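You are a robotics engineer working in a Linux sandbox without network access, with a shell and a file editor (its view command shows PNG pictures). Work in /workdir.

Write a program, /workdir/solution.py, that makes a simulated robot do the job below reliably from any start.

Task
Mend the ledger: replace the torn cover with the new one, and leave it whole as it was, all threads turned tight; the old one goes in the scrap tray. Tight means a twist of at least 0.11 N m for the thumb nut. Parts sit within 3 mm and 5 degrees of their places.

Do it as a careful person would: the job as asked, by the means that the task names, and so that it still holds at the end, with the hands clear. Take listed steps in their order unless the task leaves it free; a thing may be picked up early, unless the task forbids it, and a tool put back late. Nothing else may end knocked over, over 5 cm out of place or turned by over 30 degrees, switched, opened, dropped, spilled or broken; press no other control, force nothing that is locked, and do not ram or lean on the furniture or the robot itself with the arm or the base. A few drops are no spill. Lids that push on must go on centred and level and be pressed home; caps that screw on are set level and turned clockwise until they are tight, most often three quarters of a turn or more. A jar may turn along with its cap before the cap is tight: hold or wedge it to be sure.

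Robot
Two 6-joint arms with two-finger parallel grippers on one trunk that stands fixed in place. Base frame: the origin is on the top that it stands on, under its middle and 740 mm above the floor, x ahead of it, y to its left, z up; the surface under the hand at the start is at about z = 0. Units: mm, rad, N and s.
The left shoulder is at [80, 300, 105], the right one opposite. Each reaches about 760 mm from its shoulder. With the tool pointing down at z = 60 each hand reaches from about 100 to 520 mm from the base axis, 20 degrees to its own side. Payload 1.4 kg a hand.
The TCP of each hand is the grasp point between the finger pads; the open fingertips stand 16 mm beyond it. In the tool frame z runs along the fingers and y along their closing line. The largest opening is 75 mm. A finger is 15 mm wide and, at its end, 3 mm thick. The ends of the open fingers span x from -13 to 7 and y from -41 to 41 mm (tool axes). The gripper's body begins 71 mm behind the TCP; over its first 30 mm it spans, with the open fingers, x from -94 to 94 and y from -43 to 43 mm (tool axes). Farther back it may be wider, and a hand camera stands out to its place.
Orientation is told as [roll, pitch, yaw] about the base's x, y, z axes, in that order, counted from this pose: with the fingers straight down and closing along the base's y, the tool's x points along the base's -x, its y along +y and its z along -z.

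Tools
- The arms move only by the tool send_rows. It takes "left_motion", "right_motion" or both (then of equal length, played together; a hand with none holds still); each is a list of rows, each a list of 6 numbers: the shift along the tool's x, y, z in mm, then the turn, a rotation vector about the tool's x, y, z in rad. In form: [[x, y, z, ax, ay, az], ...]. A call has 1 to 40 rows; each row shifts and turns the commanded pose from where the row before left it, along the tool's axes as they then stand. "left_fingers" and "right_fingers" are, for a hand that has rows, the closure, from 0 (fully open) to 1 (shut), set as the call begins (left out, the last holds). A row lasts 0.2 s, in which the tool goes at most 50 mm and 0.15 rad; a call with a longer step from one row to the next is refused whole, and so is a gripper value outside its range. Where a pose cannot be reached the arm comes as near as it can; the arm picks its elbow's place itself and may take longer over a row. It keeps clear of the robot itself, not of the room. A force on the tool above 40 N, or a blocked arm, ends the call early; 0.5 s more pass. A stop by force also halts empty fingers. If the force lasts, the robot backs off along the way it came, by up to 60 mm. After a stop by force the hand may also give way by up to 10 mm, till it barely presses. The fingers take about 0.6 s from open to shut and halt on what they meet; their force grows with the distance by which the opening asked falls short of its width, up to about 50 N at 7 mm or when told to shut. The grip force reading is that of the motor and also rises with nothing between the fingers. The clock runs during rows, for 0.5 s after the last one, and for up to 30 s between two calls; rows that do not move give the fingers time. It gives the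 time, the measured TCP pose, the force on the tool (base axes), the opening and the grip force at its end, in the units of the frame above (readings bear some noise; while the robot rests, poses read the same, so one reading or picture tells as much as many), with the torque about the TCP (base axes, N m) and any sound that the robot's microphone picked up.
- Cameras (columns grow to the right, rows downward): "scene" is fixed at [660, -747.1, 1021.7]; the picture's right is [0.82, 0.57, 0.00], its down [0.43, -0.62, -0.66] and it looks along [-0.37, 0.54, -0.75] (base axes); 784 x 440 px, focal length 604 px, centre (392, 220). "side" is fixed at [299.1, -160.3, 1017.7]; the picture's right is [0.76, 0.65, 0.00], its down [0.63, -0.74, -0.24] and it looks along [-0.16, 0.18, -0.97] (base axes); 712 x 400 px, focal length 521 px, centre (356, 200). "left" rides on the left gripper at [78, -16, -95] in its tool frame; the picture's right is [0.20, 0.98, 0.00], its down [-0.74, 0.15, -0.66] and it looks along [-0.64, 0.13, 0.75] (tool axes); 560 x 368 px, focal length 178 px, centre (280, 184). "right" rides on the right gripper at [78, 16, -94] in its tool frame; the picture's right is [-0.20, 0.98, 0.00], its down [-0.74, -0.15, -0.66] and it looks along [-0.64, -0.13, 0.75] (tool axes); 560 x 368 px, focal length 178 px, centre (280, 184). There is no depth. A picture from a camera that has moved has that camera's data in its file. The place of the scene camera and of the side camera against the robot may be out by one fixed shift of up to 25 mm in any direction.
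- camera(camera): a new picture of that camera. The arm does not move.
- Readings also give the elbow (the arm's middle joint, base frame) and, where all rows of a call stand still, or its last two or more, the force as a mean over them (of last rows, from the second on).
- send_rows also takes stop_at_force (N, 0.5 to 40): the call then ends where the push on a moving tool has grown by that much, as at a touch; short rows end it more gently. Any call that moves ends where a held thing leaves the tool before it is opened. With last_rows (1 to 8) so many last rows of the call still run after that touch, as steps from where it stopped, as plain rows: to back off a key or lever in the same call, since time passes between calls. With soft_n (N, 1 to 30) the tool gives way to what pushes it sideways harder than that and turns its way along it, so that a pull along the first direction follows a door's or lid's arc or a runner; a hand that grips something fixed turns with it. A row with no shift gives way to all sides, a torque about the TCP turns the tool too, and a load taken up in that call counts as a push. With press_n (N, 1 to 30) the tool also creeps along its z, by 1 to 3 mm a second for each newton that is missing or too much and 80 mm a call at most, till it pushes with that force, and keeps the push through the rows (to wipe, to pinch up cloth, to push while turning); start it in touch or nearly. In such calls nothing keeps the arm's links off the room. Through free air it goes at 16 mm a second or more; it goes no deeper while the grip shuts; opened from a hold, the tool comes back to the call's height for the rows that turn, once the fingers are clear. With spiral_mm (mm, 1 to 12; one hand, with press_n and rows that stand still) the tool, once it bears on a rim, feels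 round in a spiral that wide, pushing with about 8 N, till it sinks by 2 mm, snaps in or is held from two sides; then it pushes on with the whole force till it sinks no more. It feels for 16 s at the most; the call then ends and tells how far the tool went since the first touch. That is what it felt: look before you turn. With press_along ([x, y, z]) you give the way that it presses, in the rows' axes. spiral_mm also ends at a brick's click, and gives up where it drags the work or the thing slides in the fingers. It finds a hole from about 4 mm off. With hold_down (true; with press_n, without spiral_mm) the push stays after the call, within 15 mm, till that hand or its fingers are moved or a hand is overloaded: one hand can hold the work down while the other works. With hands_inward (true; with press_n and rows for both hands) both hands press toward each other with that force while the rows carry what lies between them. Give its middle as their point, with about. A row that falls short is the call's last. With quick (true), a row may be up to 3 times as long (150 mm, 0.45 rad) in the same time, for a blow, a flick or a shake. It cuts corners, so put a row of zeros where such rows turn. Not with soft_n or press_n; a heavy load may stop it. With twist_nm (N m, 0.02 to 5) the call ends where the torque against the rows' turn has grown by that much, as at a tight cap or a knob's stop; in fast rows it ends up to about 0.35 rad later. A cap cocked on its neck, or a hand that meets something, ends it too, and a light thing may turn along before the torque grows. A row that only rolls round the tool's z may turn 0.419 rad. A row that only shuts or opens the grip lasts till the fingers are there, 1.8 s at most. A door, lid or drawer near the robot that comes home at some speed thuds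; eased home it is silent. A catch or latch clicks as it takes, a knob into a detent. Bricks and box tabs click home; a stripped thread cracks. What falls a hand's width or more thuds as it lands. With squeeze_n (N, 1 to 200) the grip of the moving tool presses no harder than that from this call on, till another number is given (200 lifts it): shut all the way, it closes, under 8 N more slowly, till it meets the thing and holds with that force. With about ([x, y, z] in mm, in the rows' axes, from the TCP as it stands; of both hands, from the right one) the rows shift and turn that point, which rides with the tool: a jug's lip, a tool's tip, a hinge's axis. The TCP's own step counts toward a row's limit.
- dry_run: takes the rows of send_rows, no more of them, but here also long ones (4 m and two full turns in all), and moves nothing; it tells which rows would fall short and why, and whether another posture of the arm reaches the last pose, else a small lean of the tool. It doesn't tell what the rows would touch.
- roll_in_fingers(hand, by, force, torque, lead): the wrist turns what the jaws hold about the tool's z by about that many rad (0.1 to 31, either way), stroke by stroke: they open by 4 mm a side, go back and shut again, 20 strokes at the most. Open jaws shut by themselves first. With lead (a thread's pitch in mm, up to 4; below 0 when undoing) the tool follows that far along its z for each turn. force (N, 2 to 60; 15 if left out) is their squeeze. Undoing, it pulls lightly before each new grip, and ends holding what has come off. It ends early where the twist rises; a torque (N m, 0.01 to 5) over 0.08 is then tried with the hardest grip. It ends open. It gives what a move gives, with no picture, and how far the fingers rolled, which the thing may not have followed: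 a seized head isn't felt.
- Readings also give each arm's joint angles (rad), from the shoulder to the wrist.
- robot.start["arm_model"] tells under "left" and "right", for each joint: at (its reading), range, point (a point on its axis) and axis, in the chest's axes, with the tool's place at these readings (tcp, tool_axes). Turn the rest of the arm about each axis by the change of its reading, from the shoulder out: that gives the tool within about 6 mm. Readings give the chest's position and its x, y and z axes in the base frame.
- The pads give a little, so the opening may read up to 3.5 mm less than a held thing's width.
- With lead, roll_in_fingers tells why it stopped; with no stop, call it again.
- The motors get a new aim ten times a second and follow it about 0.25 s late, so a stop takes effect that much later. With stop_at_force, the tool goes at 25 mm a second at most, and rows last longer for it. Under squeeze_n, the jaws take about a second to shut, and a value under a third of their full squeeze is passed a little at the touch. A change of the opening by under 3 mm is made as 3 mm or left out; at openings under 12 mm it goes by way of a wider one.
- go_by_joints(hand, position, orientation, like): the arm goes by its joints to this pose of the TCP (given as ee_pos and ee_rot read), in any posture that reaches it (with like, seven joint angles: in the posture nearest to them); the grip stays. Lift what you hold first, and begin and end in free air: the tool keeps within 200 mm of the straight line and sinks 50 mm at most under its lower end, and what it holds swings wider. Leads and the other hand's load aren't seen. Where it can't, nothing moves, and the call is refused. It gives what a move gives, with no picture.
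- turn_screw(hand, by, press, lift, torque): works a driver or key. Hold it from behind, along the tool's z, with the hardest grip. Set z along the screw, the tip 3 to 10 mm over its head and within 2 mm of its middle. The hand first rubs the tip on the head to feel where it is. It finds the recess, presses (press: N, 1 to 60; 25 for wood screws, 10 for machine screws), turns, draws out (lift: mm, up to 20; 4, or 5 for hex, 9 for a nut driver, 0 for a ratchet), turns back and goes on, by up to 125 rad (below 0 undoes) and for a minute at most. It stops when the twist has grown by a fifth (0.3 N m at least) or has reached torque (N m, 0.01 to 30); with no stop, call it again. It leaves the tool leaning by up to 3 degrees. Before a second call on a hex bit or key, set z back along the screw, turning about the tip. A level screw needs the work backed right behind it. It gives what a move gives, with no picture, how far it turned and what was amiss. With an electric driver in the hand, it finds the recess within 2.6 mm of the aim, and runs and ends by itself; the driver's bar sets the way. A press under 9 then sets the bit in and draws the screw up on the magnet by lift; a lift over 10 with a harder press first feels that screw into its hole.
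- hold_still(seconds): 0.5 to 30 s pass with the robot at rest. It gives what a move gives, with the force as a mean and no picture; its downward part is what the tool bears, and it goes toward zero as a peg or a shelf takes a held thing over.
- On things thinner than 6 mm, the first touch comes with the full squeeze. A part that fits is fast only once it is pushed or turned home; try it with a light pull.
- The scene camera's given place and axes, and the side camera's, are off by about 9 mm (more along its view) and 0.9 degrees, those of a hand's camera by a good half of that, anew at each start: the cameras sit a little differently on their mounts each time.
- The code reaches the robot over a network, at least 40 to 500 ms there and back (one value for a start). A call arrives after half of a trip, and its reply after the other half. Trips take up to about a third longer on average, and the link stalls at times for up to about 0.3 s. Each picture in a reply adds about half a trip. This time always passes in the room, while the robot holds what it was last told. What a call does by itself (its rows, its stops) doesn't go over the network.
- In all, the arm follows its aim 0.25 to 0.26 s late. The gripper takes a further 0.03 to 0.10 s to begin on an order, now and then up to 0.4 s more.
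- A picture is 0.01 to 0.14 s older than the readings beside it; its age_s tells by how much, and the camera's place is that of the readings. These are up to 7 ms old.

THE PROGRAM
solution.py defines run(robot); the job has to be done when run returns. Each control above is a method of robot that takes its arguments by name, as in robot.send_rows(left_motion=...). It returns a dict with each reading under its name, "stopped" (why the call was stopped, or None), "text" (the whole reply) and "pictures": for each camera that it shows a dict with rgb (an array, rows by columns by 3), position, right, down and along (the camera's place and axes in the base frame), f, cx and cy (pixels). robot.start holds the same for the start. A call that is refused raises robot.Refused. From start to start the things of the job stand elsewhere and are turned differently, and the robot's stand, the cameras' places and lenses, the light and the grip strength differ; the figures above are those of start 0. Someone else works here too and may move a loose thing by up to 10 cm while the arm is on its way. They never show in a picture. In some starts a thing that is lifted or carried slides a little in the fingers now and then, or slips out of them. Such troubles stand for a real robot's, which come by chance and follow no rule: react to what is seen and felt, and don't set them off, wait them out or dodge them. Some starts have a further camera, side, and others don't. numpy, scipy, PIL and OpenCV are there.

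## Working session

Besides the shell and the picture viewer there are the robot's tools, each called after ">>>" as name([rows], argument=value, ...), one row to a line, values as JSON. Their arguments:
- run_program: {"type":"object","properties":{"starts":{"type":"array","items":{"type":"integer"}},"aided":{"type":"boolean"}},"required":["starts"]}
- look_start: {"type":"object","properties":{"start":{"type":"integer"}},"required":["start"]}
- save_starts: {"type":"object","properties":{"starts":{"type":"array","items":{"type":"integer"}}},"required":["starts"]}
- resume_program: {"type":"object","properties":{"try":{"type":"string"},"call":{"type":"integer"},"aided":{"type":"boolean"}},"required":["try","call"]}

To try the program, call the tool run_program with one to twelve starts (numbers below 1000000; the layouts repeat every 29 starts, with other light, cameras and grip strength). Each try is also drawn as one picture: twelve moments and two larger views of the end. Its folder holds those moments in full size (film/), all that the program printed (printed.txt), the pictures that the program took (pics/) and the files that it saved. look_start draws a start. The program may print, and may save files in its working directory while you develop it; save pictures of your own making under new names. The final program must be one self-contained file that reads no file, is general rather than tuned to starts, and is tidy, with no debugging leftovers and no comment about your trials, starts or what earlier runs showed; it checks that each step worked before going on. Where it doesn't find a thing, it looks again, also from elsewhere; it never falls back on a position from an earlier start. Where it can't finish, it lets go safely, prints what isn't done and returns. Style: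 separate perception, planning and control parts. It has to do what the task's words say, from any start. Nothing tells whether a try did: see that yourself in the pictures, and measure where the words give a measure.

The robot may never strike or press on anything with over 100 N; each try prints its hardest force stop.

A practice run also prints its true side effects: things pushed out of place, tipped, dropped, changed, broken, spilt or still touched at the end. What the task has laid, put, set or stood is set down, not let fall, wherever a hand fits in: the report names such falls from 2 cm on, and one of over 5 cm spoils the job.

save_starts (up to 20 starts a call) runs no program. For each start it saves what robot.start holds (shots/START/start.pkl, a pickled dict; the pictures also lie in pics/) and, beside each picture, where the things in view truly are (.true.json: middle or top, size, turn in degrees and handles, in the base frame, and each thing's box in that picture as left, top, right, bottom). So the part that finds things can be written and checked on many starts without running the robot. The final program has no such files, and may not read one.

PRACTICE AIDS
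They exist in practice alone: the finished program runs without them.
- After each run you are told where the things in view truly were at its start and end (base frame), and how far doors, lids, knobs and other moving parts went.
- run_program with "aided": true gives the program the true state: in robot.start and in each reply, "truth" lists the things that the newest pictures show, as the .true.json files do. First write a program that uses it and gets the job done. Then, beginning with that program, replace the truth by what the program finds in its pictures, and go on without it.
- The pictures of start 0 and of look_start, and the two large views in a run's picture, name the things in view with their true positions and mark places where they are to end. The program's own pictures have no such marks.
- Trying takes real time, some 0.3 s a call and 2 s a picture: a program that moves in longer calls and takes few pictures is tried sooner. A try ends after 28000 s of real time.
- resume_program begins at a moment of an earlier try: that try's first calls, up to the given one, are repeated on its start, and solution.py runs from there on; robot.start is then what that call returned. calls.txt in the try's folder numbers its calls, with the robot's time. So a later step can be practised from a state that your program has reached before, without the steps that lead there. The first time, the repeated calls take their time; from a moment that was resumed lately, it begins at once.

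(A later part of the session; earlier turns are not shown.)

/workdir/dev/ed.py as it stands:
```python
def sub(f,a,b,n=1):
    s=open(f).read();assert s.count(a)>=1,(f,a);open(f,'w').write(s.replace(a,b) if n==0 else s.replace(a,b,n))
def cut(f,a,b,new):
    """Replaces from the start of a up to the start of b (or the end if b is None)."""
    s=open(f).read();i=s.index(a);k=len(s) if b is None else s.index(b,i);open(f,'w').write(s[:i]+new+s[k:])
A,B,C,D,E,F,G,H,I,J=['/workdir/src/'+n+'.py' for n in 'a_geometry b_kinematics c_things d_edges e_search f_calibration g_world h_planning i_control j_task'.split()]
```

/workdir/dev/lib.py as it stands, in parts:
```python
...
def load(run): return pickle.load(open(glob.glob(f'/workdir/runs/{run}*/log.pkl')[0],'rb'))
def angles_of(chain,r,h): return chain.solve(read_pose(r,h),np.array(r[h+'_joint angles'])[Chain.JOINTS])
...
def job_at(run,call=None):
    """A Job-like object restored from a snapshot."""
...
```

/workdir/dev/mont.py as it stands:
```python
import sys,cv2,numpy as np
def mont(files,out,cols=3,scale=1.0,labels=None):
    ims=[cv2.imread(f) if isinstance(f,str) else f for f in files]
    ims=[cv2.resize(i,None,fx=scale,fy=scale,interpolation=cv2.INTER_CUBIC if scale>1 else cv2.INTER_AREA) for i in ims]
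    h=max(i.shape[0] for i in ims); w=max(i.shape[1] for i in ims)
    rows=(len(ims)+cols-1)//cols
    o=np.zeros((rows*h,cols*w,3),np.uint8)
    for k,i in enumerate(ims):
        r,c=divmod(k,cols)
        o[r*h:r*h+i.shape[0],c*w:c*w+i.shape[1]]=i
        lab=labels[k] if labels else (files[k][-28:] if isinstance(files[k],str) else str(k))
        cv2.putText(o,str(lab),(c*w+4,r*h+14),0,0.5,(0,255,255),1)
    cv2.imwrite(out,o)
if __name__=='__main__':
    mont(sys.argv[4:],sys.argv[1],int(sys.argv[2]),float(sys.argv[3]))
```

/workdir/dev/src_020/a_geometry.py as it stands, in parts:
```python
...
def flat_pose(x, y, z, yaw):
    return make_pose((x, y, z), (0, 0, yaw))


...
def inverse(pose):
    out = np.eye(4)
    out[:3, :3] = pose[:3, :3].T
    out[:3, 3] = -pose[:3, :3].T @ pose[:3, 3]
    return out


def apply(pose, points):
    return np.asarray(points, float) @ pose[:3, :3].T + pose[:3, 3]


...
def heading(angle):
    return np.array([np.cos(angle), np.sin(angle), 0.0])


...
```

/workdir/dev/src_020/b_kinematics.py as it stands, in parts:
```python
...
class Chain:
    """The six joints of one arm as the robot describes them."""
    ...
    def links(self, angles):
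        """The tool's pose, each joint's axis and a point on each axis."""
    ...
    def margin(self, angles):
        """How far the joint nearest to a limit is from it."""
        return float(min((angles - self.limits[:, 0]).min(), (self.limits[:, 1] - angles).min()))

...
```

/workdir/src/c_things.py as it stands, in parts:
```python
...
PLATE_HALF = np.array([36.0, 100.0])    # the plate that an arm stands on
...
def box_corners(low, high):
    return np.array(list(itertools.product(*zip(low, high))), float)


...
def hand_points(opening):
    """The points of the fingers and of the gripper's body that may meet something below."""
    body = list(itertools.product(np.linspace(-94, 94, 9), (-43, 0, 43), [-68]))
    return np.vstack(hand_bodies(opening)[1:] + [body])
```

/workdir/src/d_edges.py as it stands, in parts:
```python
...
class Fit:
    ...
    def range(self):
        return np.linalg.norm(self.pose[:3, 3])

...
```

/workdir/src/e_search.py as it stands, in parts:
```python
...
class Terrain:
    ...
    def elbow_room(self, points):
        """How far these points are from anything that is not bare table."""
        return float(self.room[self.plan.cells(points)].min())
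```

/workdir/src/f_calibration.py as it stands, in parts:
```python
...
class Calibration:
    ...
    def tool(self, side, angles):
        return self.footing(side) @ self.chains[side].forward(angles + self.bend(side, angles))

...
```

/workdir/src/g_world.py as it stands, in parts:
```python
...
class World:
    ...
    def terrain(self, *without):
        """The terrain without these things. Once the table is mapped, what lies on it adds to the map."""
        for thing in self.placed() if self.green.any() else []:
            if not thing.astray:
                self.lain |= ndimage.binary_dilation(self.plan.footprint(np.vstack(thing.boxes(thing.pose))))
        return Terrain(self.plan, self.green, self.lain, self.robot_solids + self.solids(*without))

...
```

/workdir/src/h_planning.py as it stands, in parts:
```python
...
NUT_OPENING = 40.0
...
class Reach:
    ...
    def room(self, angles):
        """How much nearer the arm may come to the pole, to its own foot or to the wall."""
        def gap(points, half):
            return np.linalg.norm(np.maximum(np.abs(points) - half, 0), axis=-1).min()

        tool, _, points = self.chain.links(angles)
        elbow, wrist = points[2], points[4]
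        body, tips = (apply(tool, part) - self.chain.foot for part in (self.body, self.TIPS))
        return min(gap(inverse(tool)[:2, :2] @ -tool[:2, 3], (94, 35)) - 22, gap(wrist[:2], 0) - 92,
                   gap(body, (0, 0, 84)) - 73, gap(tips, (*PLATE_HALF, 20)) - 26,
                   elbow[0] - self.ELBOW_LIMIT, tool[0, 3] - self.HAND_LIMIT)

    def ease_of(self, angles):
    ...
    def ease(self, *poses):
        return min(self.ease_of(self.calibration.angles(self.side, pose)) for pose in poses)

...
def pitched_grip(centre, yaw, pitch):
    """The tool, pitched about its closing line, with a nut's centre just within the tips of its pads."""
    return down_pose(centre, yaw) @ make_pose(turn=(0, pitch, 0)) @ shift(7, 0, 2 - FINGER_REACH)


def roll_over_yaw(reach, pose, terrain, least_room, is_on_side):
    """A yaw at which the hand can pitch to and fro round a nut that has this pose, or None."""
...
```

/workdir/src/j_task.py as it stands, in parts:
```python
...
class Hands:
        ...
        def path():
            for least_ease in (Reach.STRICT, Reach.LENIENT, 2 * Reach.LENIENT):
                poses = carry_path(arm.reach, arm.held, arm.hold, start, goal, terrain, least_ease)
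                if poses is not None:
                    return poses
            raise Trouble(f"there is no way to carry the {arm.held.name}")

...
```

```bash
cd /workdir; cut -c1-230 runs/030_start20/trace.txt | head -90
```

```text
  0 STEP recover_nut at call 76
  0 == recover_nut t=0 0
  0 == pick_nut t=0 thumb nut
  0 !! trouble no hand can take the thumb nut
  0 == clear_hands t=0
  1   send l {'opening': 42} (186.9 95.3 79.6 y25.9 t0.5) lag [-0.1 0.7 2.5 | -0.5 0.1 0.1] F [-0.15  0.19 -0.42] M [-0.04 -0.01 -0.03] w 41.9 
  1 STEP recover_nut at call 77
  1 == find t=230 thumb nut
  1   reset [-0.1 0.7 2.5 | -0.5 0.1 0.1]
  4 sight l thumb nut False   0/0.00 0/0.00 
  6 sight l thumb nut True SIDE (193.7 133.4 1.8 y89.5 t0.0) 0/0.00 16/0.62 14/0.54 24/0.92 25/0.96 25/0.96 15/0.62 <348 76 39 y91 t0> <193 135 -4 y-178 t90>
  6 == recover_nut t=240 0
  6 == pick_nut t=240 thumb nut
  6 == close_in t=240 left thumb nut
  7   send l {'opening': 40.0} (194.6 132.3 82.6 y-89.8 t0.1) lag [-0.8 0.2 -0.7 | 0.1 0.2 -0.6] F [ 0.22  0.06 -0.33] M [-0.01  0.03 -0.01] w 38.9 
  9 sight l thumb nut True SIDE (194.6 135.4 -0.1 y91.1 t0.0) 23/0.88 22/0.85 12/0.46 23/0.88 23/0.88 22/0.88 16/0.62 <348 76 39 y91 t0> <193 135 -4 y-178 t90>
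 14   settled [0.6 0.5 1.2 | -0.0 0.0 0.0]
 16   send l {'opening': 0} (196.1 134.4 18.0 y-90.4 t0.4) lag [0.2 0.2 -0.2 | -0.0 0.0 -0.1] F [-0.17  0.38 -0.21] M [ 0.02  0.01 -0.01] w 23.2 
 16 == put_aside t=258 left
 16 == carry t=258 left
 18 held thumb nut None <348 76 39 y91 t0> <194 135 8 y-180 t90>
 18   settled [0.4 -0.6 -1.0 | 0.1 0.2 -0.2]
 20 held thumb nut None <348 76 39 y91 t0> <25 -114 6 y89 t88>
 20 == set_down t=284 left 42
 21   settled [-0.2 -1.1 1.2 | 0.4 -0.0 0.5]
 22   send l {'stop_at_force': 4} (20.1 -107.8 18.8 y177.8 t0.4) lag [1.3 -0.5 -0.2 | 0.4 -0.1 -0.2] F [ 0.9  0.  -1.8] M [0.02 0.03 0.01] w 23.2 STOP row 5 (left hand): the force on the tool changed by as much as w
 23   send l {'opening': 42} (19.9 -108.8 20.3 y177.8 t0.3) lag [0.9 0.5 -1.6 | 0.3 -0.1 -0.1] F [-0.09  1.04 -0.14] M [-0.01  0.   -0.02] w 42.1 
 25 sight l thumb nut True SIDE (20.1 -107.8 0.0 y178.8 t0.0) 23/0.96 <348 76 39 y91 t0> <22 -110 -4 y89 t90>
 25 STEP recover_nut at call 101
 25 == recover_nut t=290 0
 25 == roll_over t=290 left thumb nut
 25 == close_in t=290 left thumb nut
 25   reset [-0.7 -0.1 2.4 | 0.4 0.3 -0.3]
 27   send l {'opening': 40.0} (27.8 -104.8 84.4 y179.5 t19.3) lag [7.7 -4.8 4.8 | 3.3 -17.6 -0.3] F [1.2 3.  0.2] M [ 0.01  0.   -0.01] w 39.1 
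 27    text the left forearm leant on something, up to 4 N
 27 !! trouble the left arm did not get where it was sent
 27 == clear_hands t=293
 28   send l {'opening': 42} (27.5 -106.0 85.3 y179.6 t19.3) lag [0.0 1.1 -1.0 | 0.0 0.1 -0.1] F [ 1.77  2.57 -0.21] M [-0.01  0.01  0.02] w 42.1 
 28    text the left forearm leant on something, up to 5 N
 28 STEP recover_nut at call 104
 28 == find t=295 thumb nut
 31 sight r thumb nut True SIDE (21.7 -108.8 0.0 y176.7 t0.0) 24/1.00 <348 76 39 y91 t0> <22 -110 -4 y89 t90>
 31 == recover_nut t=309 0
 32 == roll_over t=316 left thumb nut
 32 == close_in t=316 left thumb nut
 33   send l {'opening': 40.0} (69.1 -100.1 86.9 y-170.2 t34.6) lag [41.0 -10.0 25.4 | 4.8 -1.8 -10.4] F [ 1.8  3.4 -1.2] M [-0.01 -0.01  0.01] w 39.1 
 33    text the left forearm leant on something, up to 6 N
 33 !! trouble the left arm did not get where it was sent
 33 == clear_hands t=323
 34   send l {'opening': 42} (69.5 -100.5 87.4 y-170.2 t34.8) lag [0.5 0.5 -0.2 | -0.2 0.2 0.0] F [0.67 0.27 0.42] M [ 0.    0.03 -0.01] w 42.1 
 34 STEP recover_nut at call 110
 34 == find t=324 thumb nut
 37 sight r thumb nut True SIDE (20.8 -107.9 0.0 y177.4 t0.0) 24/1.00 <348 76 39 y91 t0> <22 -110 -4 y89 t90>
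 37 == recover_nut t=339 0
 38 == roll_over t=346 left thumb nut
 38 == close_in t=346 left thumb nut
 39   send l {'opening': 40.0} (68.1 -99.8 90.9 y-169.4 t34.7) lag [43.4 -8.8 22.3 | 4.5 -1.7 -10.4] F [ 1.3  3.6 -0.8] M [-0.01  0.02  0.04] w 39.1 
 39    text the left forearm leant on something, up to 8 N
 39 !! trouble the left arm did not get where it was sent
 39 == clear_hands t=353
 40   send l {'opening': 42} (68.1 -100.1 90.7 y-169.9 t34.7) lag [0.0 0.3 0.0 | -0.0 -0.0 0.4] F [ 0.68  0.27 -0.15] M [ 0.   -0.01  0.01] w 42.1 
 40 STEP recover_nut at call 116
 40 == find t=354 thumb nut
 43 sight r thumb nut True SIDE (22.1 -107.7 0.0 y177.1 t0.0) 23/0.96 <348 76 39 y91 t0> <22 -110 -4 y89 t90>
 43 == recover_nut t=368 0
 44 == roll_over t=376 left thumb nut
 44 == close_in t=376 left thumb nut
 45   send l {'opening': 40.0} (69.0 -98.0 87.7 y-170.3 t34.5) lag [41.1 -10.6 24.7 | 4.5 -1.9 -9.9] F [0.4 0.4 0. ] M [-0.03  0.03 -0.01] w 39.1 
 45    text the left forearm leant on something, up to 6 N
 45 !! trouble the left arm did not get where it was sent
 45 == clear_hands t=382
 46   send l {'opening': 42} (69.0 -98.2 87.7 y-170.5 t34.5) lag [-0.1 0.1 -0.1 | 0.0 -0.1 0.1] F [ 1.08  1.03 -0.26] M [-0.03  0.04 -0.01] w 42.1 
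 46 STEP recover_nut at call 122
 46 == find t=384 thumb nut
 49 sight r thumb nut True SIDE (21.8 -108.5 0.0 y175.3 t0.0) 24/1.00 <348 76 39 y91 t0> <22 -110 -4 y89 t90>
 49 == recover_nut t=398 0
 50 == roll_over t=405 left thumb nut
 50 == close_in t=405 left thumb nut
 51   send l {'opening': 40.0} (69.3 -100.5 88.8 y-171.8 t34.6) lag [42.1 -10.3 23.9 | 4.4 -1.8 -10.2] F [ 1.7  2.4 -0.4] M [-0.04  0.    0.01] w 39.1 
 51    text the left forearm leant on something, up to 5 N
 51 !! trouble the left arm did not get where it was sent
 51 == clear_hands t=412
 52   send l {'opening': 42} (69.2 -100.7 88.9 y-172.1 t34.6) lag [-0.1 0.2 -0.2 | -0.0 0.0 0.2] F [0.94 0.71 0.21] M [-0.01 -0.02  0.01] w 42.1 
 52 STEP recover_nut at call 128
 52 == find t=413 thumb nut
 55 sight r thumb nut False SIDE  19/0.79 19/0.79 18/0.75 16/0.62 14/0.58 17/0.65 18/0.75 13/0.54 16/0.67 
 56 !! trouble the right arm did not get where it was sent
 58 sight r thumb nut True SIDE (22.4 -108.2 0.0 y176.9 t0.0) 24/0.92 <348 76 39 y91 t0> <22 -110 -4 y89 t90>
 58 == recover_nut t=432 0
 58 !! trouble the right hand has no clear way to [ 277. -356.  162.]
```

View /workdir/runs/030_start20/film.png

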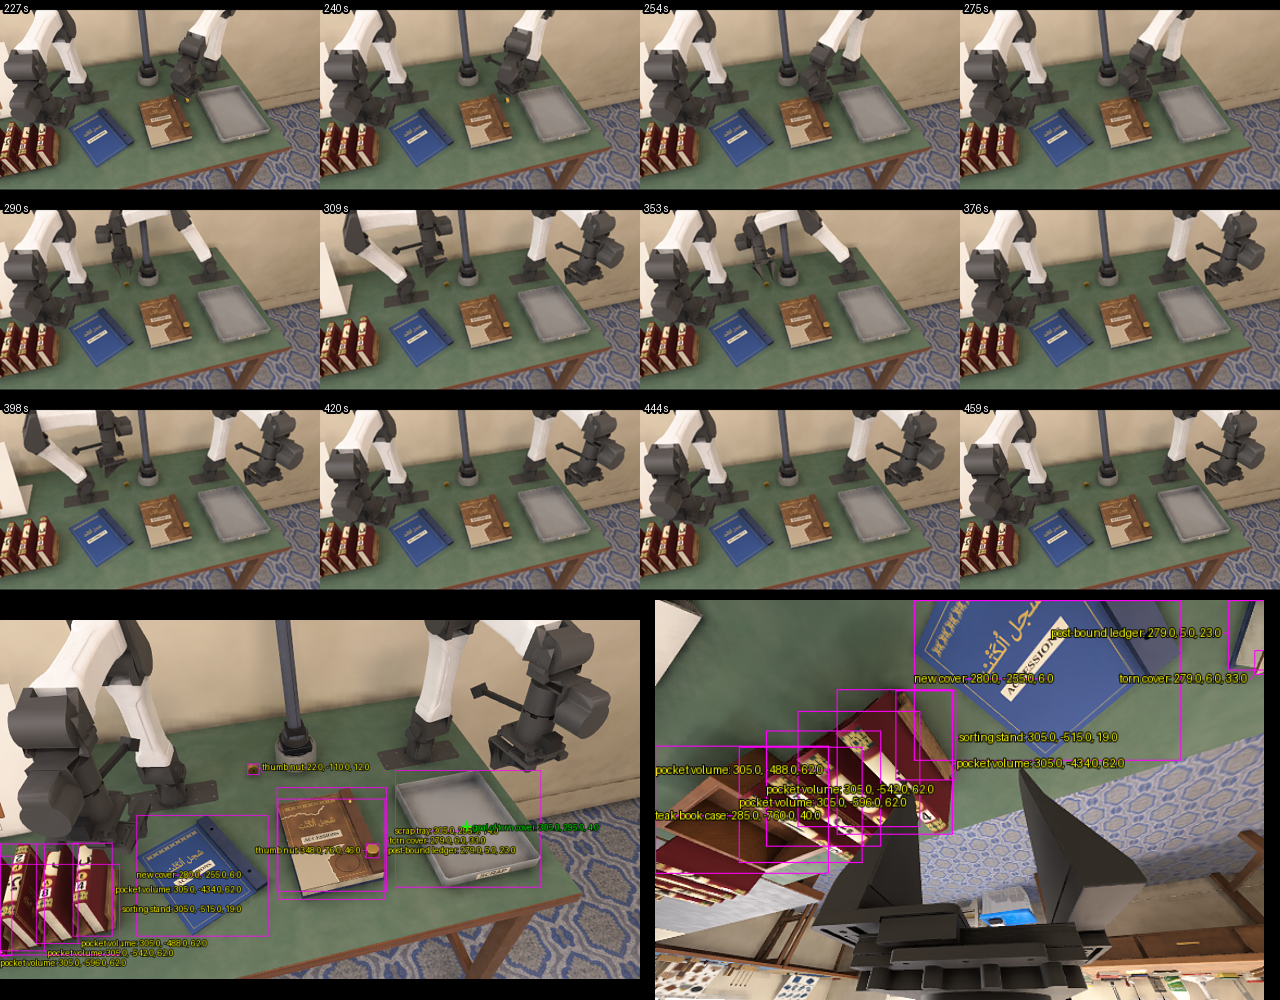

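```bash
cd /workdir/dev; cat ../src/b_kinematics.py | sed -n 1,87p; cat > q19.py <<'EOF'
from lib import *
L=load('030_start20');ch={h:Chain(L[0][2],h) for h in('left','right')}
def seg(a,b):
    a,b=a[:2],b[:2];t=np.clip(-a@(b-a)/((b-a)@(b-a)+1e-9),0,1);return np.linalg.norm(a+t*(b-a))
for i,(n,k,r) in enumerate(L):
    if 'left_ee_pos' in r and i>18:
        h='right' if 'right_motion' in k else 'left'
        q=angles_of(ch[h],r,h);T,_,p=ch[h].links(q)
        print(i,h,T[:3,3].round(),'fore %.0f'%seg(p[2],p[4]),'wrist %.0f'%np.hypot(*p[4][:2]),p[2].round(),p[3].round(),p[4].round(),'margin %.2f'%ch[h].margin(q),[l for l in r['text'].split('\n') if 'leant' in l],r['stopped'] and r['stopped'][:80])
EOF
python3 q19.py
```

```text
# =====================================================================================
# Kinematics
# =====================================================================================

class Chain:
    """The six joints of one arm as the robot describes them."""

    JOINTS = [0, 1, 3, 4, 5, 6]

    def __init__(self, start, side):
        model = start["arm_model"][side]
        chest = np.array(start["chest position"], float)
        self.zero = np.array(model["at"])[self.JOINTS]
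        self.limits = np.array(model["range"])[self.JOINTS]
        self.points = np.array(model["point"])[self.JOINTS] + chest
        axes = np.array(model["axis"])[self.JOINTS]
        self.axes = axes / np.linalg.norm(axes, axis=1, keepdims=True)
        turn = Rotation.from_matrix(np.array(model["tool_axes"]).T).as_rotvec()
        self.tool = make_pose(np.array(model["tcp"]) + chest, turn)
        self.foot = self.points[0] * [1, 1, 0]

    def links(self, angles):
        """The tool's pose, each joint's axis and a point on each axis."""
        turn, offset = np.eye(3), np.zeros(3)
        axes, points = np.empty((6, 3)), np.empty((6, 3))
        for i, change in enumerate(angles - self.zero):
            axes[i] = turn @ self.axes[i]
            points[i] = turn @ self.points[i] + offset
            turn = turn @ rotation(self.axes[i] * change)
            offset = points[i] - turn @ self.points[i]
        pose = np.eye(4)
        pose[:3, :3], pose[:3, 3] = turn, offset
        return pose @ self.tool, axes, points

    def forward(self, angles):
        return self.links(angles)[0]

    def first_guess(self, pose):
        """Joint angles that turn the arm, in its starting posture, toward this pose."""
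        foot_to_wrist = apply(pose, WRIST_IN_TOOL) - self.foot
        now = apply(self.tool, WRIST_IN_TOOL) - self.foot
        swing = wrap(np.arctan2(foot_to_wrist[1], foot_to_wrist[0]) - np.arctan2(now[1], now[0]))
        roll = wrap(tool_yaw(pose) - tool_yaw(self.tool) - swing)
        guess = self.zero.copy()
        guess[0] += swing * self.axes[0, 2]
        guess[5] = wrap(guess[5] + roll * np.sign(self.axes[5, 2]))
        return guess

    def solve(self, pose, guess=None):
        """Joint angles for a tool pose, or None. The joints' limits are not looked at."""
        angles = self.first_guess(pose) if guess is None else np.array(guess, float)
        for _ in range(20):
            now, axes, points = self.links(angles)
            turn = cv2.Rodrigues(pose[:3, :3] @ now[:3, :3].T)[0].ravel()
            error = np.r_[(pose[:3, 3] - now[:3, 3]) / 300, turn]
            if np.abs(error).max() < 3e-5:
                return angles
            jacobian = np.r_[np.cross(axes, now[:3, 3] - points).T / 300, axes.T]
            step = np.linalg.solve(jacobian.T @ jacobian + 1e-5 * np.eye(6), jacobian.T @ error)
            angles += step * min(1.0, 0.5 / np.abs(step).max())
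        return None

    def margin(self, angles):
        """How far the joint nearest to a limit is from it."""
        return float(min((angles - self.limits[:, 0]).min(), (self.limits[:, 1] - angles).min()))

    def weight_torques(self, angles):
        """Roughly what the arm's own weight asks of each joint, in N m."""
        pose, axes, points = self.links(angles)
        masses = ((1.2, (points[1] + points[2]) / 2, 2), (1.0, (points[2] + points[3]) / 2, 3),
                  (0.5, points[4], 4), (0.4, points[5], 5), (0.7, apply(pose, (-44, 0, -110)), 6))
        torques = np.zeros(6)
        for mass, centre, carriers in masses:
            lever = (centre - points[:carriers]) / 1000
            torques[:carriers] += 9.81 * mass * (axes[:carriers, 1] * lever[:, 0]
                                                 - axes[:carriers, 0] * lever[:, 1])
        return torques


WRIST_IN_TOOL = np.array([-44.0, 0.0, -165.0])


def read_pose(reply, side):
    turn = Rotation.from_euler("xyz", reply[side + "_ee_rot"]).as_rotvec()
    return make_pose(reply[side + "_ee_pos"], turn) @ POINT_DOWN
19 left [ 35. -99.  34.] fore 11 wrist 147 [ 33. 135. 324.] [  -7. -110.  275.] [ -13. -146.  199.] margin 0.37 [] None
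21 left [ 33. -97.  28.] fore 9 wrist 146 [ 32. 134. 324.] [  -9. -109.  269.] [ -16. -145.  193.] margin 0.39 [] None
22 left [ 34. -96.  24.] fore 10 wrist 145 [ 32. 134. 323.] [  -8. -108.  264.] [ -14. -144.  189.] margin 0.40 [] stopped in row 5 (left hand): the force on the tool changed by as much as was as
23 left [ 34. -97.  25.] fore 10 wrist 145 [ 32. 134. 323.] [  -8. -108.  266.] [ -14. -145.  190.] margin 0.40 [] None
24 left [ 34. -94.  84.] fore 9 wrist 143 [ 33. 142. 329.] [  -9. -107.  325.] [ -15. -142.  249.] margin 0.18 [] None
26 left [ 34. -95.  85.] fore 9 wrist 143 [ 33. 142. 329.] [ -10. -107.  326.] [ -16. -142.  250.] margin 0.18 [] None
27 left [ 43. -93.  90.] fore 22 wrist 157 [ 12. 125. 314.] [ -55. -118.  306.] [ -62. -144.  227.] margin 0.07 ['the left forearm leant on something, up to 4 N'] None
28 left [ 43. -94.  91.] fore 22 wrist 159 [ 11. 123. 313.] [ -56. -120.  307.] [ -63. -146.  228.] margin 0.06 ['the left forearm leant on something, up to 5 N'] None
29 left [283. 354. 164.] fore 315 wrist 518 [ 80. 305. 369.] [323. 361. 405.] [363. 370. 332.] margin 0.08 [] None
30 right [  30. -185.  137.] fore 110 wrist 110 [  83. -393.  342.] [  24. -151.  379.] [  14. -110.  307.] margin 0.10 [] None
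32 right [ 280. -357.  162.] fore 315 wrist 521 [  80. -305.  369.] [ 322. -366.  402.] [ 361. -376.  328.] margin 0.08 [] None
33 left [ 84. -88.  93.] fore 16 wrist 158 [ 12. 113. 305.] [ -50. -130.  277.] [ -54. -148.  195.] margin 0.05 ['the left forearm leant on something, up to 6 N'] None
34 left [ 84. -89.  94.] fore 16 wrist 158 [ 12. 113. 305.] [ -50. -130.  277.] [ -54. -148.  195.] margin 0.05 [] None
35 left [288. 352. 167.] fore 317 wrist 520 [ 85. 305. 369.] [329. 359. 408.] [368. 367. 334.] margin 0.06 [] None
36 right [  32. -187.  136.] fore 112 wrist 112 [  82. -395.  342.] [  25. -152.  378.] [  16. -111.  306.] margin 0.10 [] None
38 right [ 280. -358.  163.] fore 316 wrist 522 [  80. -305.  369.] [ 323. -367.  403.] [ 361. -376.  329.] margin 0.07 [] None
39 left [ 83. -88.  97.] fore 17 wrist 158 [ 12. 113. 304.] [ -51. -130.  280.] [ -55. -148.  199.] margin 0.03 ['the left forearm leant on something, up to 8 N'] None
40 left [ 83. -88.  97.] fore 17 wrist 158 [ 12. 113. 304.] [ -51. -130.  280.] [ -55. -148.  199.] margin 0.03 [] None
41 left [289. 352. 165.] fore 318 wrist 522 [ 87. 306. 369.] [331. 359. 406.] [370. 368. 332.] margin 0.07 [] None
42 right [  30. -187.  136.] fore 112 wrist 112 [  83. -394.  342.] [  24. -152.  378.] [  14. -111.  305.] margin 0.10 [] None
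44 right [ 280. -357.  162.] fore 316 wrist 521 [  80. -305.  369.] [ 323. -366.  402.] [ 361. -375.  328.] margin 0.07 [] None
45 left [ 84. -86.  94.] fore 16 wrist 155 [ 13. 116. 307.] [ -50. -127.  278.] [ -54. -145.  196.] margin 0.06 ['the left forearm leant on something, up to 6 N'] None
46 left [ 84. -86.  94.] fore 16 wrist 155 [ 13. 116. 307.] [ -50. -127.  278.] [ -54. -145.  196.] margin 0.06 [] None
47 left [289. 349. 166.] fore 317 wrist 519 [ 86. 305. 369.] [330. 356. 406.] [369. 364. 333.] margin 0.07 [] None
48 right [  31. -187.  136.] fore 112 wrist 112 [  82. -394.  342.] [  25. -151.  378.] [  16. -111.  305.] margin 0.09 [] None
50 right [ 280. -357.  163.] fore 315 wrist 521 [  80. -305.  369.] [ 322. -366.  404.] [ 361. -375.  330.] margin 0.07 [] None
51 left [ 84. -89.  95.] fore 17 wrist 154 [ 13. 118. 309.] [ -49. -124.  279.] [ -55. -144.  198.] margin 0.08 ['the left forearm leant on something, up to 5 N'] None
52 left [ 84. -89.  95.] fore 17 wrist 154 [ 13. 118. 309.] [ -50. -124.  279.] [ -55. -144.  198.] margin 0.08 [] None
53 left [288. 352. 165.] fore 318 wrist 521 [ 87. 306. 369.] [330. 360. 406.] [369. 368. 332.] margin 0.07 [] None
54 right [  32. -188.  135.] fore 112 wrist 112 [  82. -394.  342.] [  25. -151.  376.] [  15. -111.  303.] margin 0.10 [] None
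56 right [  -5. -210.  115.] fore 187 wrist 187 [ 146. -389.  327.] [ -28. -209.  358.] [ -60. -177.  288.] margin 0.16 [] None
57 right [  16. -171.  149.] fore 115 wrist 115 [  94. -367.  351.] [ -19. -144.  389.] [ -37. -109.  315.] margin 0.05 [] None
59 right [  16. -171.  149.] fore 115 wrist 115 [  94. -367.  351.] [ -19. -144.  389.] [ -37. -109.  315.] margin 0.05 [] None
60 right [  44. -192.  136.] fore 114 wrist 114 [  81. -396.  341.] [  28. -151.  377.] [  20. -113.  303.] margin 0.07 [] None
62 right [ 293. -357.  176.] fore 316 wrist 521 [  83. -305.  369.] [ 323. -362.  418.] [ 366. -372.  347.] margin 0.06 [] None
63 left [ 82. -88.  94.] fore 16 wrist 159 [ 12. 112. 303.] [ -50. -131.  278.] [ -55. -149.  196.] margin 0.04 ['the left forearm leant on something, up to 8 N'] None
64 left [ 82. -88.  94.] fore 16 wrist 159 [ 12. 111. 303.] [ -50. -132.  278.] [ -55. -149.  196.] margin 0.04 [] None
65 left [289. 351. 168.] fore 318 wrist 520 [ 86. 306. 369.] [330. 358. 409.] [369. 367. 335.] margin 0.06 [] None
```

```bash
cd /workdir; grep -n "HAND_LIMIT" dev/src_020/*.py runs/027_start20/*.py 2>/dev/null; ls runs/027_start20; grep -n -A12 "^def viewing_poses" runs/027_start20/solution.py 2>/dev/null; cat dev/q13.py; cat dev/plan_all.py; cd dev; python3 - <<'EOF'
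from lib import *
L=load('030_start20')
for i in (56,57,59,60): print(i,L[i][0],L[i][2]['text'][:900] if i==56 else '',len(L[i][1].get('right_motion',[])))
EOF
```

```text
dev/src_020/h_planning.py:20:    ELBOW_LIMIT, HAND_LIMIT = -20.0, 65.0       # the least x of each
dev/src_020/h_planning.py:36:        is_clear = gap > self.POLE_RADIUS and elbow[0] > self.ELBOW_LIMIT and tool[0, 3] > self.HAND_LIMIT
dev/src_020/h_planning.py:287:        if room[index] >= 28 and foot[0] > reach.HAND_LIMIT + 25 and nut_grips(taker, foot, terrain, 0.1):
runs/027_start20/solution.py:1083:    ELBOW_LIMIT, HAND_LIMIT = -65.0, 65.0       # the least x of each
runs/027_start20/solution.py:1107:                   elbow[0] - self.ELBOW_LIMIT, tool[0, 3] - self.HAND_LIMIT)
calls.txt
film
film.png
fits.pkl
log.pkl
pics
printed.txt
snap.pkl
solution.py
table.npy
trace.txt
1144:def viewing_poses(reach, point, terrain):
1145-    """Varied poses from which the hand's camera looks down on a point, as near to it as can be."""
1146-    bearing, hand = reach.bearing(point), hand_points(FULL_OPENING)
1147-    for roll, z in ((0.0, 135), (1.4, 105), (0.6, 150), (-1.4, 95), (-0.6, 125)):
1148-        for short in (0, 30, 60, 90, 120, 160):
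1149-            place = point * (1, 1, 0) + 30 * heading(bearing + roll) - short * heading(bearing)
1150-            pose = down_pose(place + (0, 0, z), bearing + roll)
1151-            is_safe = place[0] > 110 and terrain.headroom(apply(pose, hand)) > 12
1152-            if is_safe and reach.angles(pose, 0.03) is not None:
1153-                yield pose
1154-                break
1155-
1156-
from plan_all import *
w,R,front=world_for(24)
w.torn.pose=w.new.pose=w.ledger.pose=w.tray.pose=None;w.green[:]=True;T=w.terrain()
print('    '+''.join('%4d'%y for y in range(420,-21,-20)))
for x in range(-40,261,20):
    s='%4d'%x
    for y in range(420,-21,-20):
        f=np.array([x,y,0.]);c=''
        for h,r in R.items():
            g=[g for g in nut_grips(r,f,T.tight(),Reach.LENIENT)]
            c+=h[0] if any(can_get_to(r,k,T) for k in g) else ('?' if g else '')
        near=min(R.values(),key=lambda r:np.linalg.norm(r.chain.foot-f));n=0
        for p in viewing_poses(near,f,T):
            cam=p@w.calibration.mount(near.side);pic=View(dict(rgb=np.zeros((368,560,3)),f=178,cx=280,cy=184,position=[0,0,0],right=[1,0,0],down=[0,1,0],along=[0,0,1]),near.side,near.angles(p),42,w.calibration)
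            n+=bool(pic.shows(apply(inverse(pic.pose),f[None]+[0,0,13]))[0])
        s+='%4s'%((c or '.')+str(n))
    print(s)
"""Plans the whole job on true poses for each layout."""
from lib import *
def world_for(s):
    st=pickle.load(open(f'/workdir/shots/{s}/start.pkl','rb'));T=json.load(open(f'/workdir/shots/{s}/pics/000_scene.true.json'))['things']
    ch={h:Chain(st,h) for h in('left','right')};cal=Calibration(st,ch);w=World(cal)
    g=lambda n:[t for t in T if t['name']==n]
    w.torn.pose=flattened(true_pose(g('torn cover')[0]),27);w.ledger.pose=flattened(w.torn.pose,0);w.new.pose=flattened(true_pose(g('new cover')[0]),0);w.tray.pose=flattened(true_pose(g('scrap tray')[0]),0)
    p=Picture(st['pictures']['scene']);m=w.plan.tinted(p,0,['green'])[0]>0;m=ndimage.binary_opening(m,iterations=2);P=w.plan.places
    front=np.percentile(P[m][:,0],99.7);bk=max(g('pocket volume'),key=lambda t:t['centre'][1])['centre']
    t=(P[...,0]<front)&(P[...,1]<w.tray.pose[1,3]+165)
    t&=~((np.abs(P[...,0]-80)<40)&(np.abs(np.abs(P[...,1])-300)<100));t&=np.hypot(P[...,0]+20,P[...,1])>75
    t&=~((np.abs(P[...,0]-bk[0]-10)<90)&(P[...,1]<bk[1]+25));w.green=t
    return w,{h:Reach(h,cal) for h in ch},front
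def job(s):
    w,R,front=world_for(s);rs=list(R.values());out=f'{s:2d} f{front:.0f}';sw=[]
    for post in(0,1):
        k=plan_sweep(rs,w.cover,post,w.terrain());sw.append(k)
        if k is None: return out+' NO SWEEP'
        out+=f' {k.side[0]}{k.high-k.low:.1f}';w.note_nut(post,None);hold=shift(z=NUT_GRIP)@POINT_DOWN
        start=down_pose((*w.post_place(post)[:2],51+NUT_GRIP),k.high)@hold
        r=nut_rest(R[k.side],w.nuts[post],hold,start,T:=w.terrain(),w.new.pose[:2,3],lambda f:next(nut_grips(R[k.side],f,T,.12),None) is not None)
        if r is None: return out+' NO REST'
        w.nuts[post].pose=r;out+=' (%.0f,%.0f r%.0f)'%(*r[:2,3],w.terrain(w.nuts[post]).elbow_room(r[None,:3,3]))
    goals=[w.tray.pose@flat_pose(0,0,TRAY_FLOOR,t)@shift(x=-4) for t in(0,np.pi)]
    for cover,goals in((w.torn,goals),(w.new,[flattened(w.ledger.pose,27)])):
        for n in range(3):
            m=plan_cover_move(rs,cover,goals,w.terrain(cover))
            if m is None: return out+f' NO MOVE {cover.name}'
            dress_cover(cover);cover.pose=m.goal;cover.level=m.goal[2,3];out+=' '+m.side[0].upper()
            if m.is_last: break
            out+='(%.0f,%.0f r%.0f)'%(*m.goal[:2,3],w.terrain(cover).elbow_room(apply(m.goal,cover.underside())))
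        out+=' |'
    w.note_on_ledger(w.new)
    for post in(0,1):
        k=plan_sweep(rs,w.cover,post,w.terrain());nut=w.nuts[post];gr=list(nut_grips(R[k.side],nut.pose[:3,3],w.terrain(nut),.05))
        if not gr: return out+' NO NUT GRIP'
        start=flattened(gr[0]@hold,0);nut.pose=None
        ok=carry_path(R[k.side],nut,hold,start,flat_pose(*w.post_place(post)[:2],POST_HEIGHT+16,k.view),w.terrain());out+=' ok' if ok else ' NO CARRY';w.note_nut(post,39)
    v=[len(list(viewing_poses(min(rs,key=lambda r:np.linalg.norm(r.chain.foot-p)),p,w.terrain()))) for p in(w.tray.pose[:3,3],w.ledger.pose[:3,3])]
    return out+f' views {v}'
if __name__=='__main__':
    from multiprocessing import Pool
    with Pool(2) as P:
        for l in P.imap(job,[int(a) for a in sys.argv[1:]] or range(29)): print(l,flush=True)
56 send_rows time: 430.3
left_ee_pos: [288.2, 352.1, 165.2]
left_ee_rot: [0.012, -0.007, 0.227]
left_contact_force: [0.7, 0.3, 0.2]
left_moment: [0.05, -0.01, -0.03]
left_gripper_width: 42.1
left_grasp_force: 0.1
left_joint angles: [-0.218, 0.026, 0.0, 1.639, 1.471, 1.583, 0.01]
left_elbow: [86.0, 306.0, 369.1]
right_ee_pos: [-5.2, -210.0, 114.8]
right_ee_rot: [-0.005, -0.097, 2.928]
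right_contact_force: [-2.3, 1.2, 1.1]
right_moment: [-0.07, 0.08, -0.09]
right_gripper_width: 75.0
right_grasp_force: 0.0
right_joint angles: [2.342, -0.578, 0.0, 2.26, 1.374, 1.522, -0.583]
right_elbow: [146.9, -389.0, 326.1]
right hand out of reach, approached as far as the arm can: row 10 (row 10: the arm would meet the robot's body; short by 4.0 mm and 0.122 rad)
right joints allow a turn about the tool's z of: [0.524, 0.0]
chest position: [0.1, -0.1, 105.0]
chest axes: [[1.0, 0.0, 0.0], [0.0, 1.0, 0.0], [0.0, 0.0, 1 13
57 send_rows  7
59 send_rows  4
60 send_rows  8
```

```bash
cd /workdir; cat > /tmp/e3.py <<'EOF'
import sys;sys.path.insert(0,'dev')
from ed import *
sub(H,'''        return min(gap(inverse(tool)[:2, :2] @ -tool[:2, 3], (94, 35)) - 22, gap(wrist[:2], 0) - 92,
                   gap(body, (0, 0, 84)) - 73, gap(tips, (*PLATE_HALF, 20)) - 26,
                   elbow[0] - self.ELBOW_LIMIT, tool[0, 3] - self.HAND_LIMIT)
''','''        to_pole = (gap(inverse(tool)[:2, :2] @ -tool[:2, 3], (94, 35)) - 22, gap(wrist[:2], 0) - 92,
                   gap(elbow[:2] + np.outer((0.3, 0.5, 0.7, 0.85), (wrist - elbow)[:2]), 0) - 50)
        to_foot = gap(body, (0, 0, 84)) - 73, gap(tips, (*PLATE_HALF, 20)) - 26
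        to_wall = elbow[0] - self.ELBOW_LIMIT, (tool[0, 3] - self.HAND_LIMIT) / 4
        return min(to_pole + to_foot + to_wall)
''')
EOF
python3 /tmp/e3.py; cd dev; cat > q20.py <<'EOF'
from lib import *
run,call=sys.argv[1],int(sys.argv[2]);j=job_at(run,call);w=j.world;nut=[n for n in w.nuts if n.pose is not None][0];nut.pose=None;T=w.terrain()
print('    '+''.join('%4d'%y for y in range(460,-441,-30)))
for x in range(20,481,20):
    s='%4d'%x
    for y in range(460,-441,-30):
        room=T.elbow_room(np.array([x,y,0.]))
        if room<20: s+='   #';continue
        c=''
        for r in j.reaches:
            n=sum(roll_over_yaw(r,flat_pose(x,y,0,a),T,6,True) is not None for a in np.arange(9)*np.pi/9)
            c+=(r.side[0]+str(n)) if n else ''
        s+='%4s'%(c or ('.' if room>=28 else ','))
    print(s)
EOF
time python3 q20.py 027_start20 76
```

```text
     460 430 400 370 340 310 280 250 220 190 160 130 100  70  40  10 -20 -50 -80-110-140-170-200-230-260-290-320-350-380-410-440
  20   #   #   #   #   #   #   #   #   #   #   .   .   .   .   #   #   #   #   .   .   .   .   #   #   #   #   #   #   #   #   #
  40   #   #   #   #   #   #   #   #   #   #   .   .   .   .   #   #   #   #   .   .   .   .   #   #   #   #   #   #   #   #   #
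  60   #   ,   #   #   #   #   #   #   #   #   .   .   .   .   ,   ,   ,   ,   .   .   .   .   #   #   #   #   #   #   #   #   #
  80   #   ,   #   #   #   #   #   #   #   #   .   .   .   .   .   .   .   .   .   .   .   .   #   #   #   #   #   #   #   #   ,
 100   #   ,   #   #   #   #   #   #   #   #   .   .   .   .   .   .   .   .   .   .   .   .   #   #   #   #   #   #   #   #   .
 120   #   ,   ,   ,   ,   ,   ,   ,   ,   ,   .   .   .   .   .   .   .   .   .   .   .   .   ,   ,   ,   ,   ,   ,   ,   ,   .
 140   #   ,   .   .   .   .   .   .   .   .   .   .   .   ,   ,   ,   ,   ,   ,   .  r1   .   ,   #   #   ,   .   .   .   .   .
 160   #   ,   #   #   #   #   #   #   #   #   .   .   #   #   #   #   #   #   #   .  r1   .   #   #   #   #   #   .   .   .   .
 180   #   ,   #   #   #   #   #   #   #   #   .   .   #   #   #   #   #   #   #   .  r1   .   #   #   #   #   #   #   ,   .   .
 200   #   ,   #   #   #   #   #   #   #   #   .   .   #   #   #   #   #   #   #   .  r2   ,   #   #   #   #   #   #   #   .   ,
 220   #   ,   #   #   #   #   #   #   #   #   .   .   #   #   #   #   #   #   #   .   .   #   #   #   #   #   #   #   #   #   #
 240   #   ,   #   #   #   #   #   #   #   #   .   .   #   #   #   #   #   #   #   .   .   #   #   #   #   #   #   #   #   #   #
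 260   #   ,   #   #   #   #   #   #   #   #   .   .   #   #   #   #   #   #   #   .   ,   #   #   #   #   #   #   #   ,   #   #
 280   #   ,   #   #   #   #   #   #   #   #   .   .   #   #   #   #   #   #   #   .   #   #   #   #   #   #   #   #   ,   #   #
 300   #   ,   #   #   #   #   #   #   #   #   .   .   #   #   #   #   #   #   #   .   #   #   #   #   #   #   #   #   ,   #   #
 320   #   ,   #   #   #   #   #   #   #   #   .   .   #   #   #   #   #   #   #   .   #   #   #   #   #   #   #   ,   ,   #   #
 340   #   ,   #   #   #   #   #   #   #   #   .   .   #   #   #   #   #   #   #   ,   #   #   #   #   #   #   #   .   ,   #   #
 360   #   ,   #   #   #   #   #   #   #   #   .   .   #   #   #   #   #   #   #   .   #   #   #   #   #   #   #   .   ,   #   #
 380   #   ,   #   #   #   #   #   #   #   #   .   .   #   #   #   #   #   #   #   .   .   #   #   #   #   #   #   .   .   #   #
 400   #   ,   #   #   #   #   #   #   #   #   .   .   #   #   #   #   #   #   #   .   .   .   ,   #   #   #   ,   .   .   .   #
 420   #   ,   #   #   #   #   #   #   #   #   .   .   .   .   .   .   .   .   .   .   .   .   .  r1   #   #   .   .   .   .   .
 440   #   ,   #   #   #   #   #   #   #   #   .   .   .   .   .   .   .   .   .   .   .   .   .  r1  r1  r1   .   .   .   .   .
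 460   #   #   ,   ,   ,   ,   ,   ,   ,   ,   .   .   .   .   .   .   .   .   .   .   .   .   .  r1  r1  r1   .   .   .   .   .
 480   #   #  l1  l1   .   .   .   .   .   .   .   .   .   .   .   .   .   .   .   .   .  r1  r1  r1  r1  r1   ,   ,   ,   ,   ,
real	0m6.972s
user	0m7.071s
sys	0m0.092s
```

```bash
cd /workdir/dev; cat > q21.py <<'EOF'
from lib import *
run,call=sys.argv[1],int(sys.argv[2]);j=job_at(run,call);w=j.world;nut=[n for n in w.nuts if n.pose is not None][0];nut.pose=None;T=w.terrain()
r=j.reaches[0];print(r.chain.limits.T)
hand=hand_points(NUT_OPENING);hand=np.vstack([hand[hand[:, 2] < 0], box_corners((-94, -50, -120), (100, 50, -100))])
for p in np.arange(-1,1.01,.125): print('%.2f low %.0f'%(p,apply(pitched_grip(np.array([0,0,6.5]),0,p),hand)[:,2].min()),apply(pitched_grip(np.array([0,0,6.5]),0,p),hand)[-8:,2].min().round(),end='; ')
print()
for rad in (170,200,240,280,340,400,460,520):
    s='%3d'%rad
    for roll in (0,.4,.8,1.0,1.2,1.4,1.6,1.8,2.0):
        foot=r.chain.foot+rad*heading(-.5)+(0,0,6.5)
        ok=[p for p in np.arange(-1.2,1.21,.05) if r.ease(pitched_grip(foot,-.5+roll,p))>.04]
        s+=' | %5.2f %5.2f'%(min(ok),max(ok)) if ok else ' |            '
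    print(s)
EOF
time python3 q21.py 027_start20 76
```

```text
[[-2.58 -1.54  0.03 -1.54  0.03 -2.06]
 [ 3.02  2.06  3.05  1.54  3.11  2.06]]
-1.00 low -34 -22.0; -0.88 low -18 -3.0; -0.75 low -2 17.0; -0.62 low 14 36.0; -0.50 low 22 55.0; -0.38 low 25 73.0; -0.25 low 28 90.0; -0.12 low 30 106.0; 0.00 low 32 120.0; 0.12 low 29 109.0; 0.25 low 26 95.0; 0.38 low 22 81.0; 0.50 low 18 65.0; 0.62 low 14 48.0; 0.75 low 7 31.0; 0.88 low -8 13.0; 1.00 low -22 -5.0; 
170 |  0.10  0.70 | -0.45  0.75 | -1.10  0.85 | -0.95  0.95 | -0.85  1.05 | -0.70  1.05 | -0.50  1.20 | -0.35  1.20 | -0.15  1.20
200 | -0.30  0.65 | -0.95  0.65 | -1.20  0.80 | -1.10  0.85 | -0.90  1.00 | -0.75  1.15 | -0.55  1.20 | -0.35  1.20 | -0.15  1.20
240 | -0.75  0.55 | -1.00  0.55 | -1.20  0.65 | -1.15  0.75 | -1.05  0.90 | -0.85  1.05 | -0.60  1.20 | -0.40  1.20 | -0.15  1.20
280 | -1.00  0.45 | -1.10  0.45 | -1.20  0.55 | -1.20  0.65 | -1.15  0.80 | -0.90  1.00 | -0.65  1.20 | -0.40  1.20 | -0.15  1.20
340 | -1.20  0.30 | -1.20  0.30 | -1.20  0.40 | -1.20  0.50 | -1.20  0.65 | -1.00  0.85 | -0.75  1.10 | -0.45  1.20 | -0.10  1.20
400 | -1.20  0.15 | -1.20  0.15 | -1.20  0.25 | -1.20  0.30 | -1.20  0.45 | -1.10  0.65 | -0.80  1.00 | -0.50  1.20 | -0.10  1.20
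460 | -1.20 -0.05 | -1.20  0.00 | -1.20  0.00 | -1.20  0.05 | -1.20  0.10 | -1.15  0.30 | -0.70  0.75 | -0.40  1.20 | -0.10  1.20
520 | -1.20 -0.20 | -1.20 -0.25 | -1.20 -0.25 | -1.20 -0.30 | -1.20 -0.35 |             |             |  0.30  1.00 |  0.10  1.20
real	0m4.769s
user	0m4.891s
sys	0m0.072s
```

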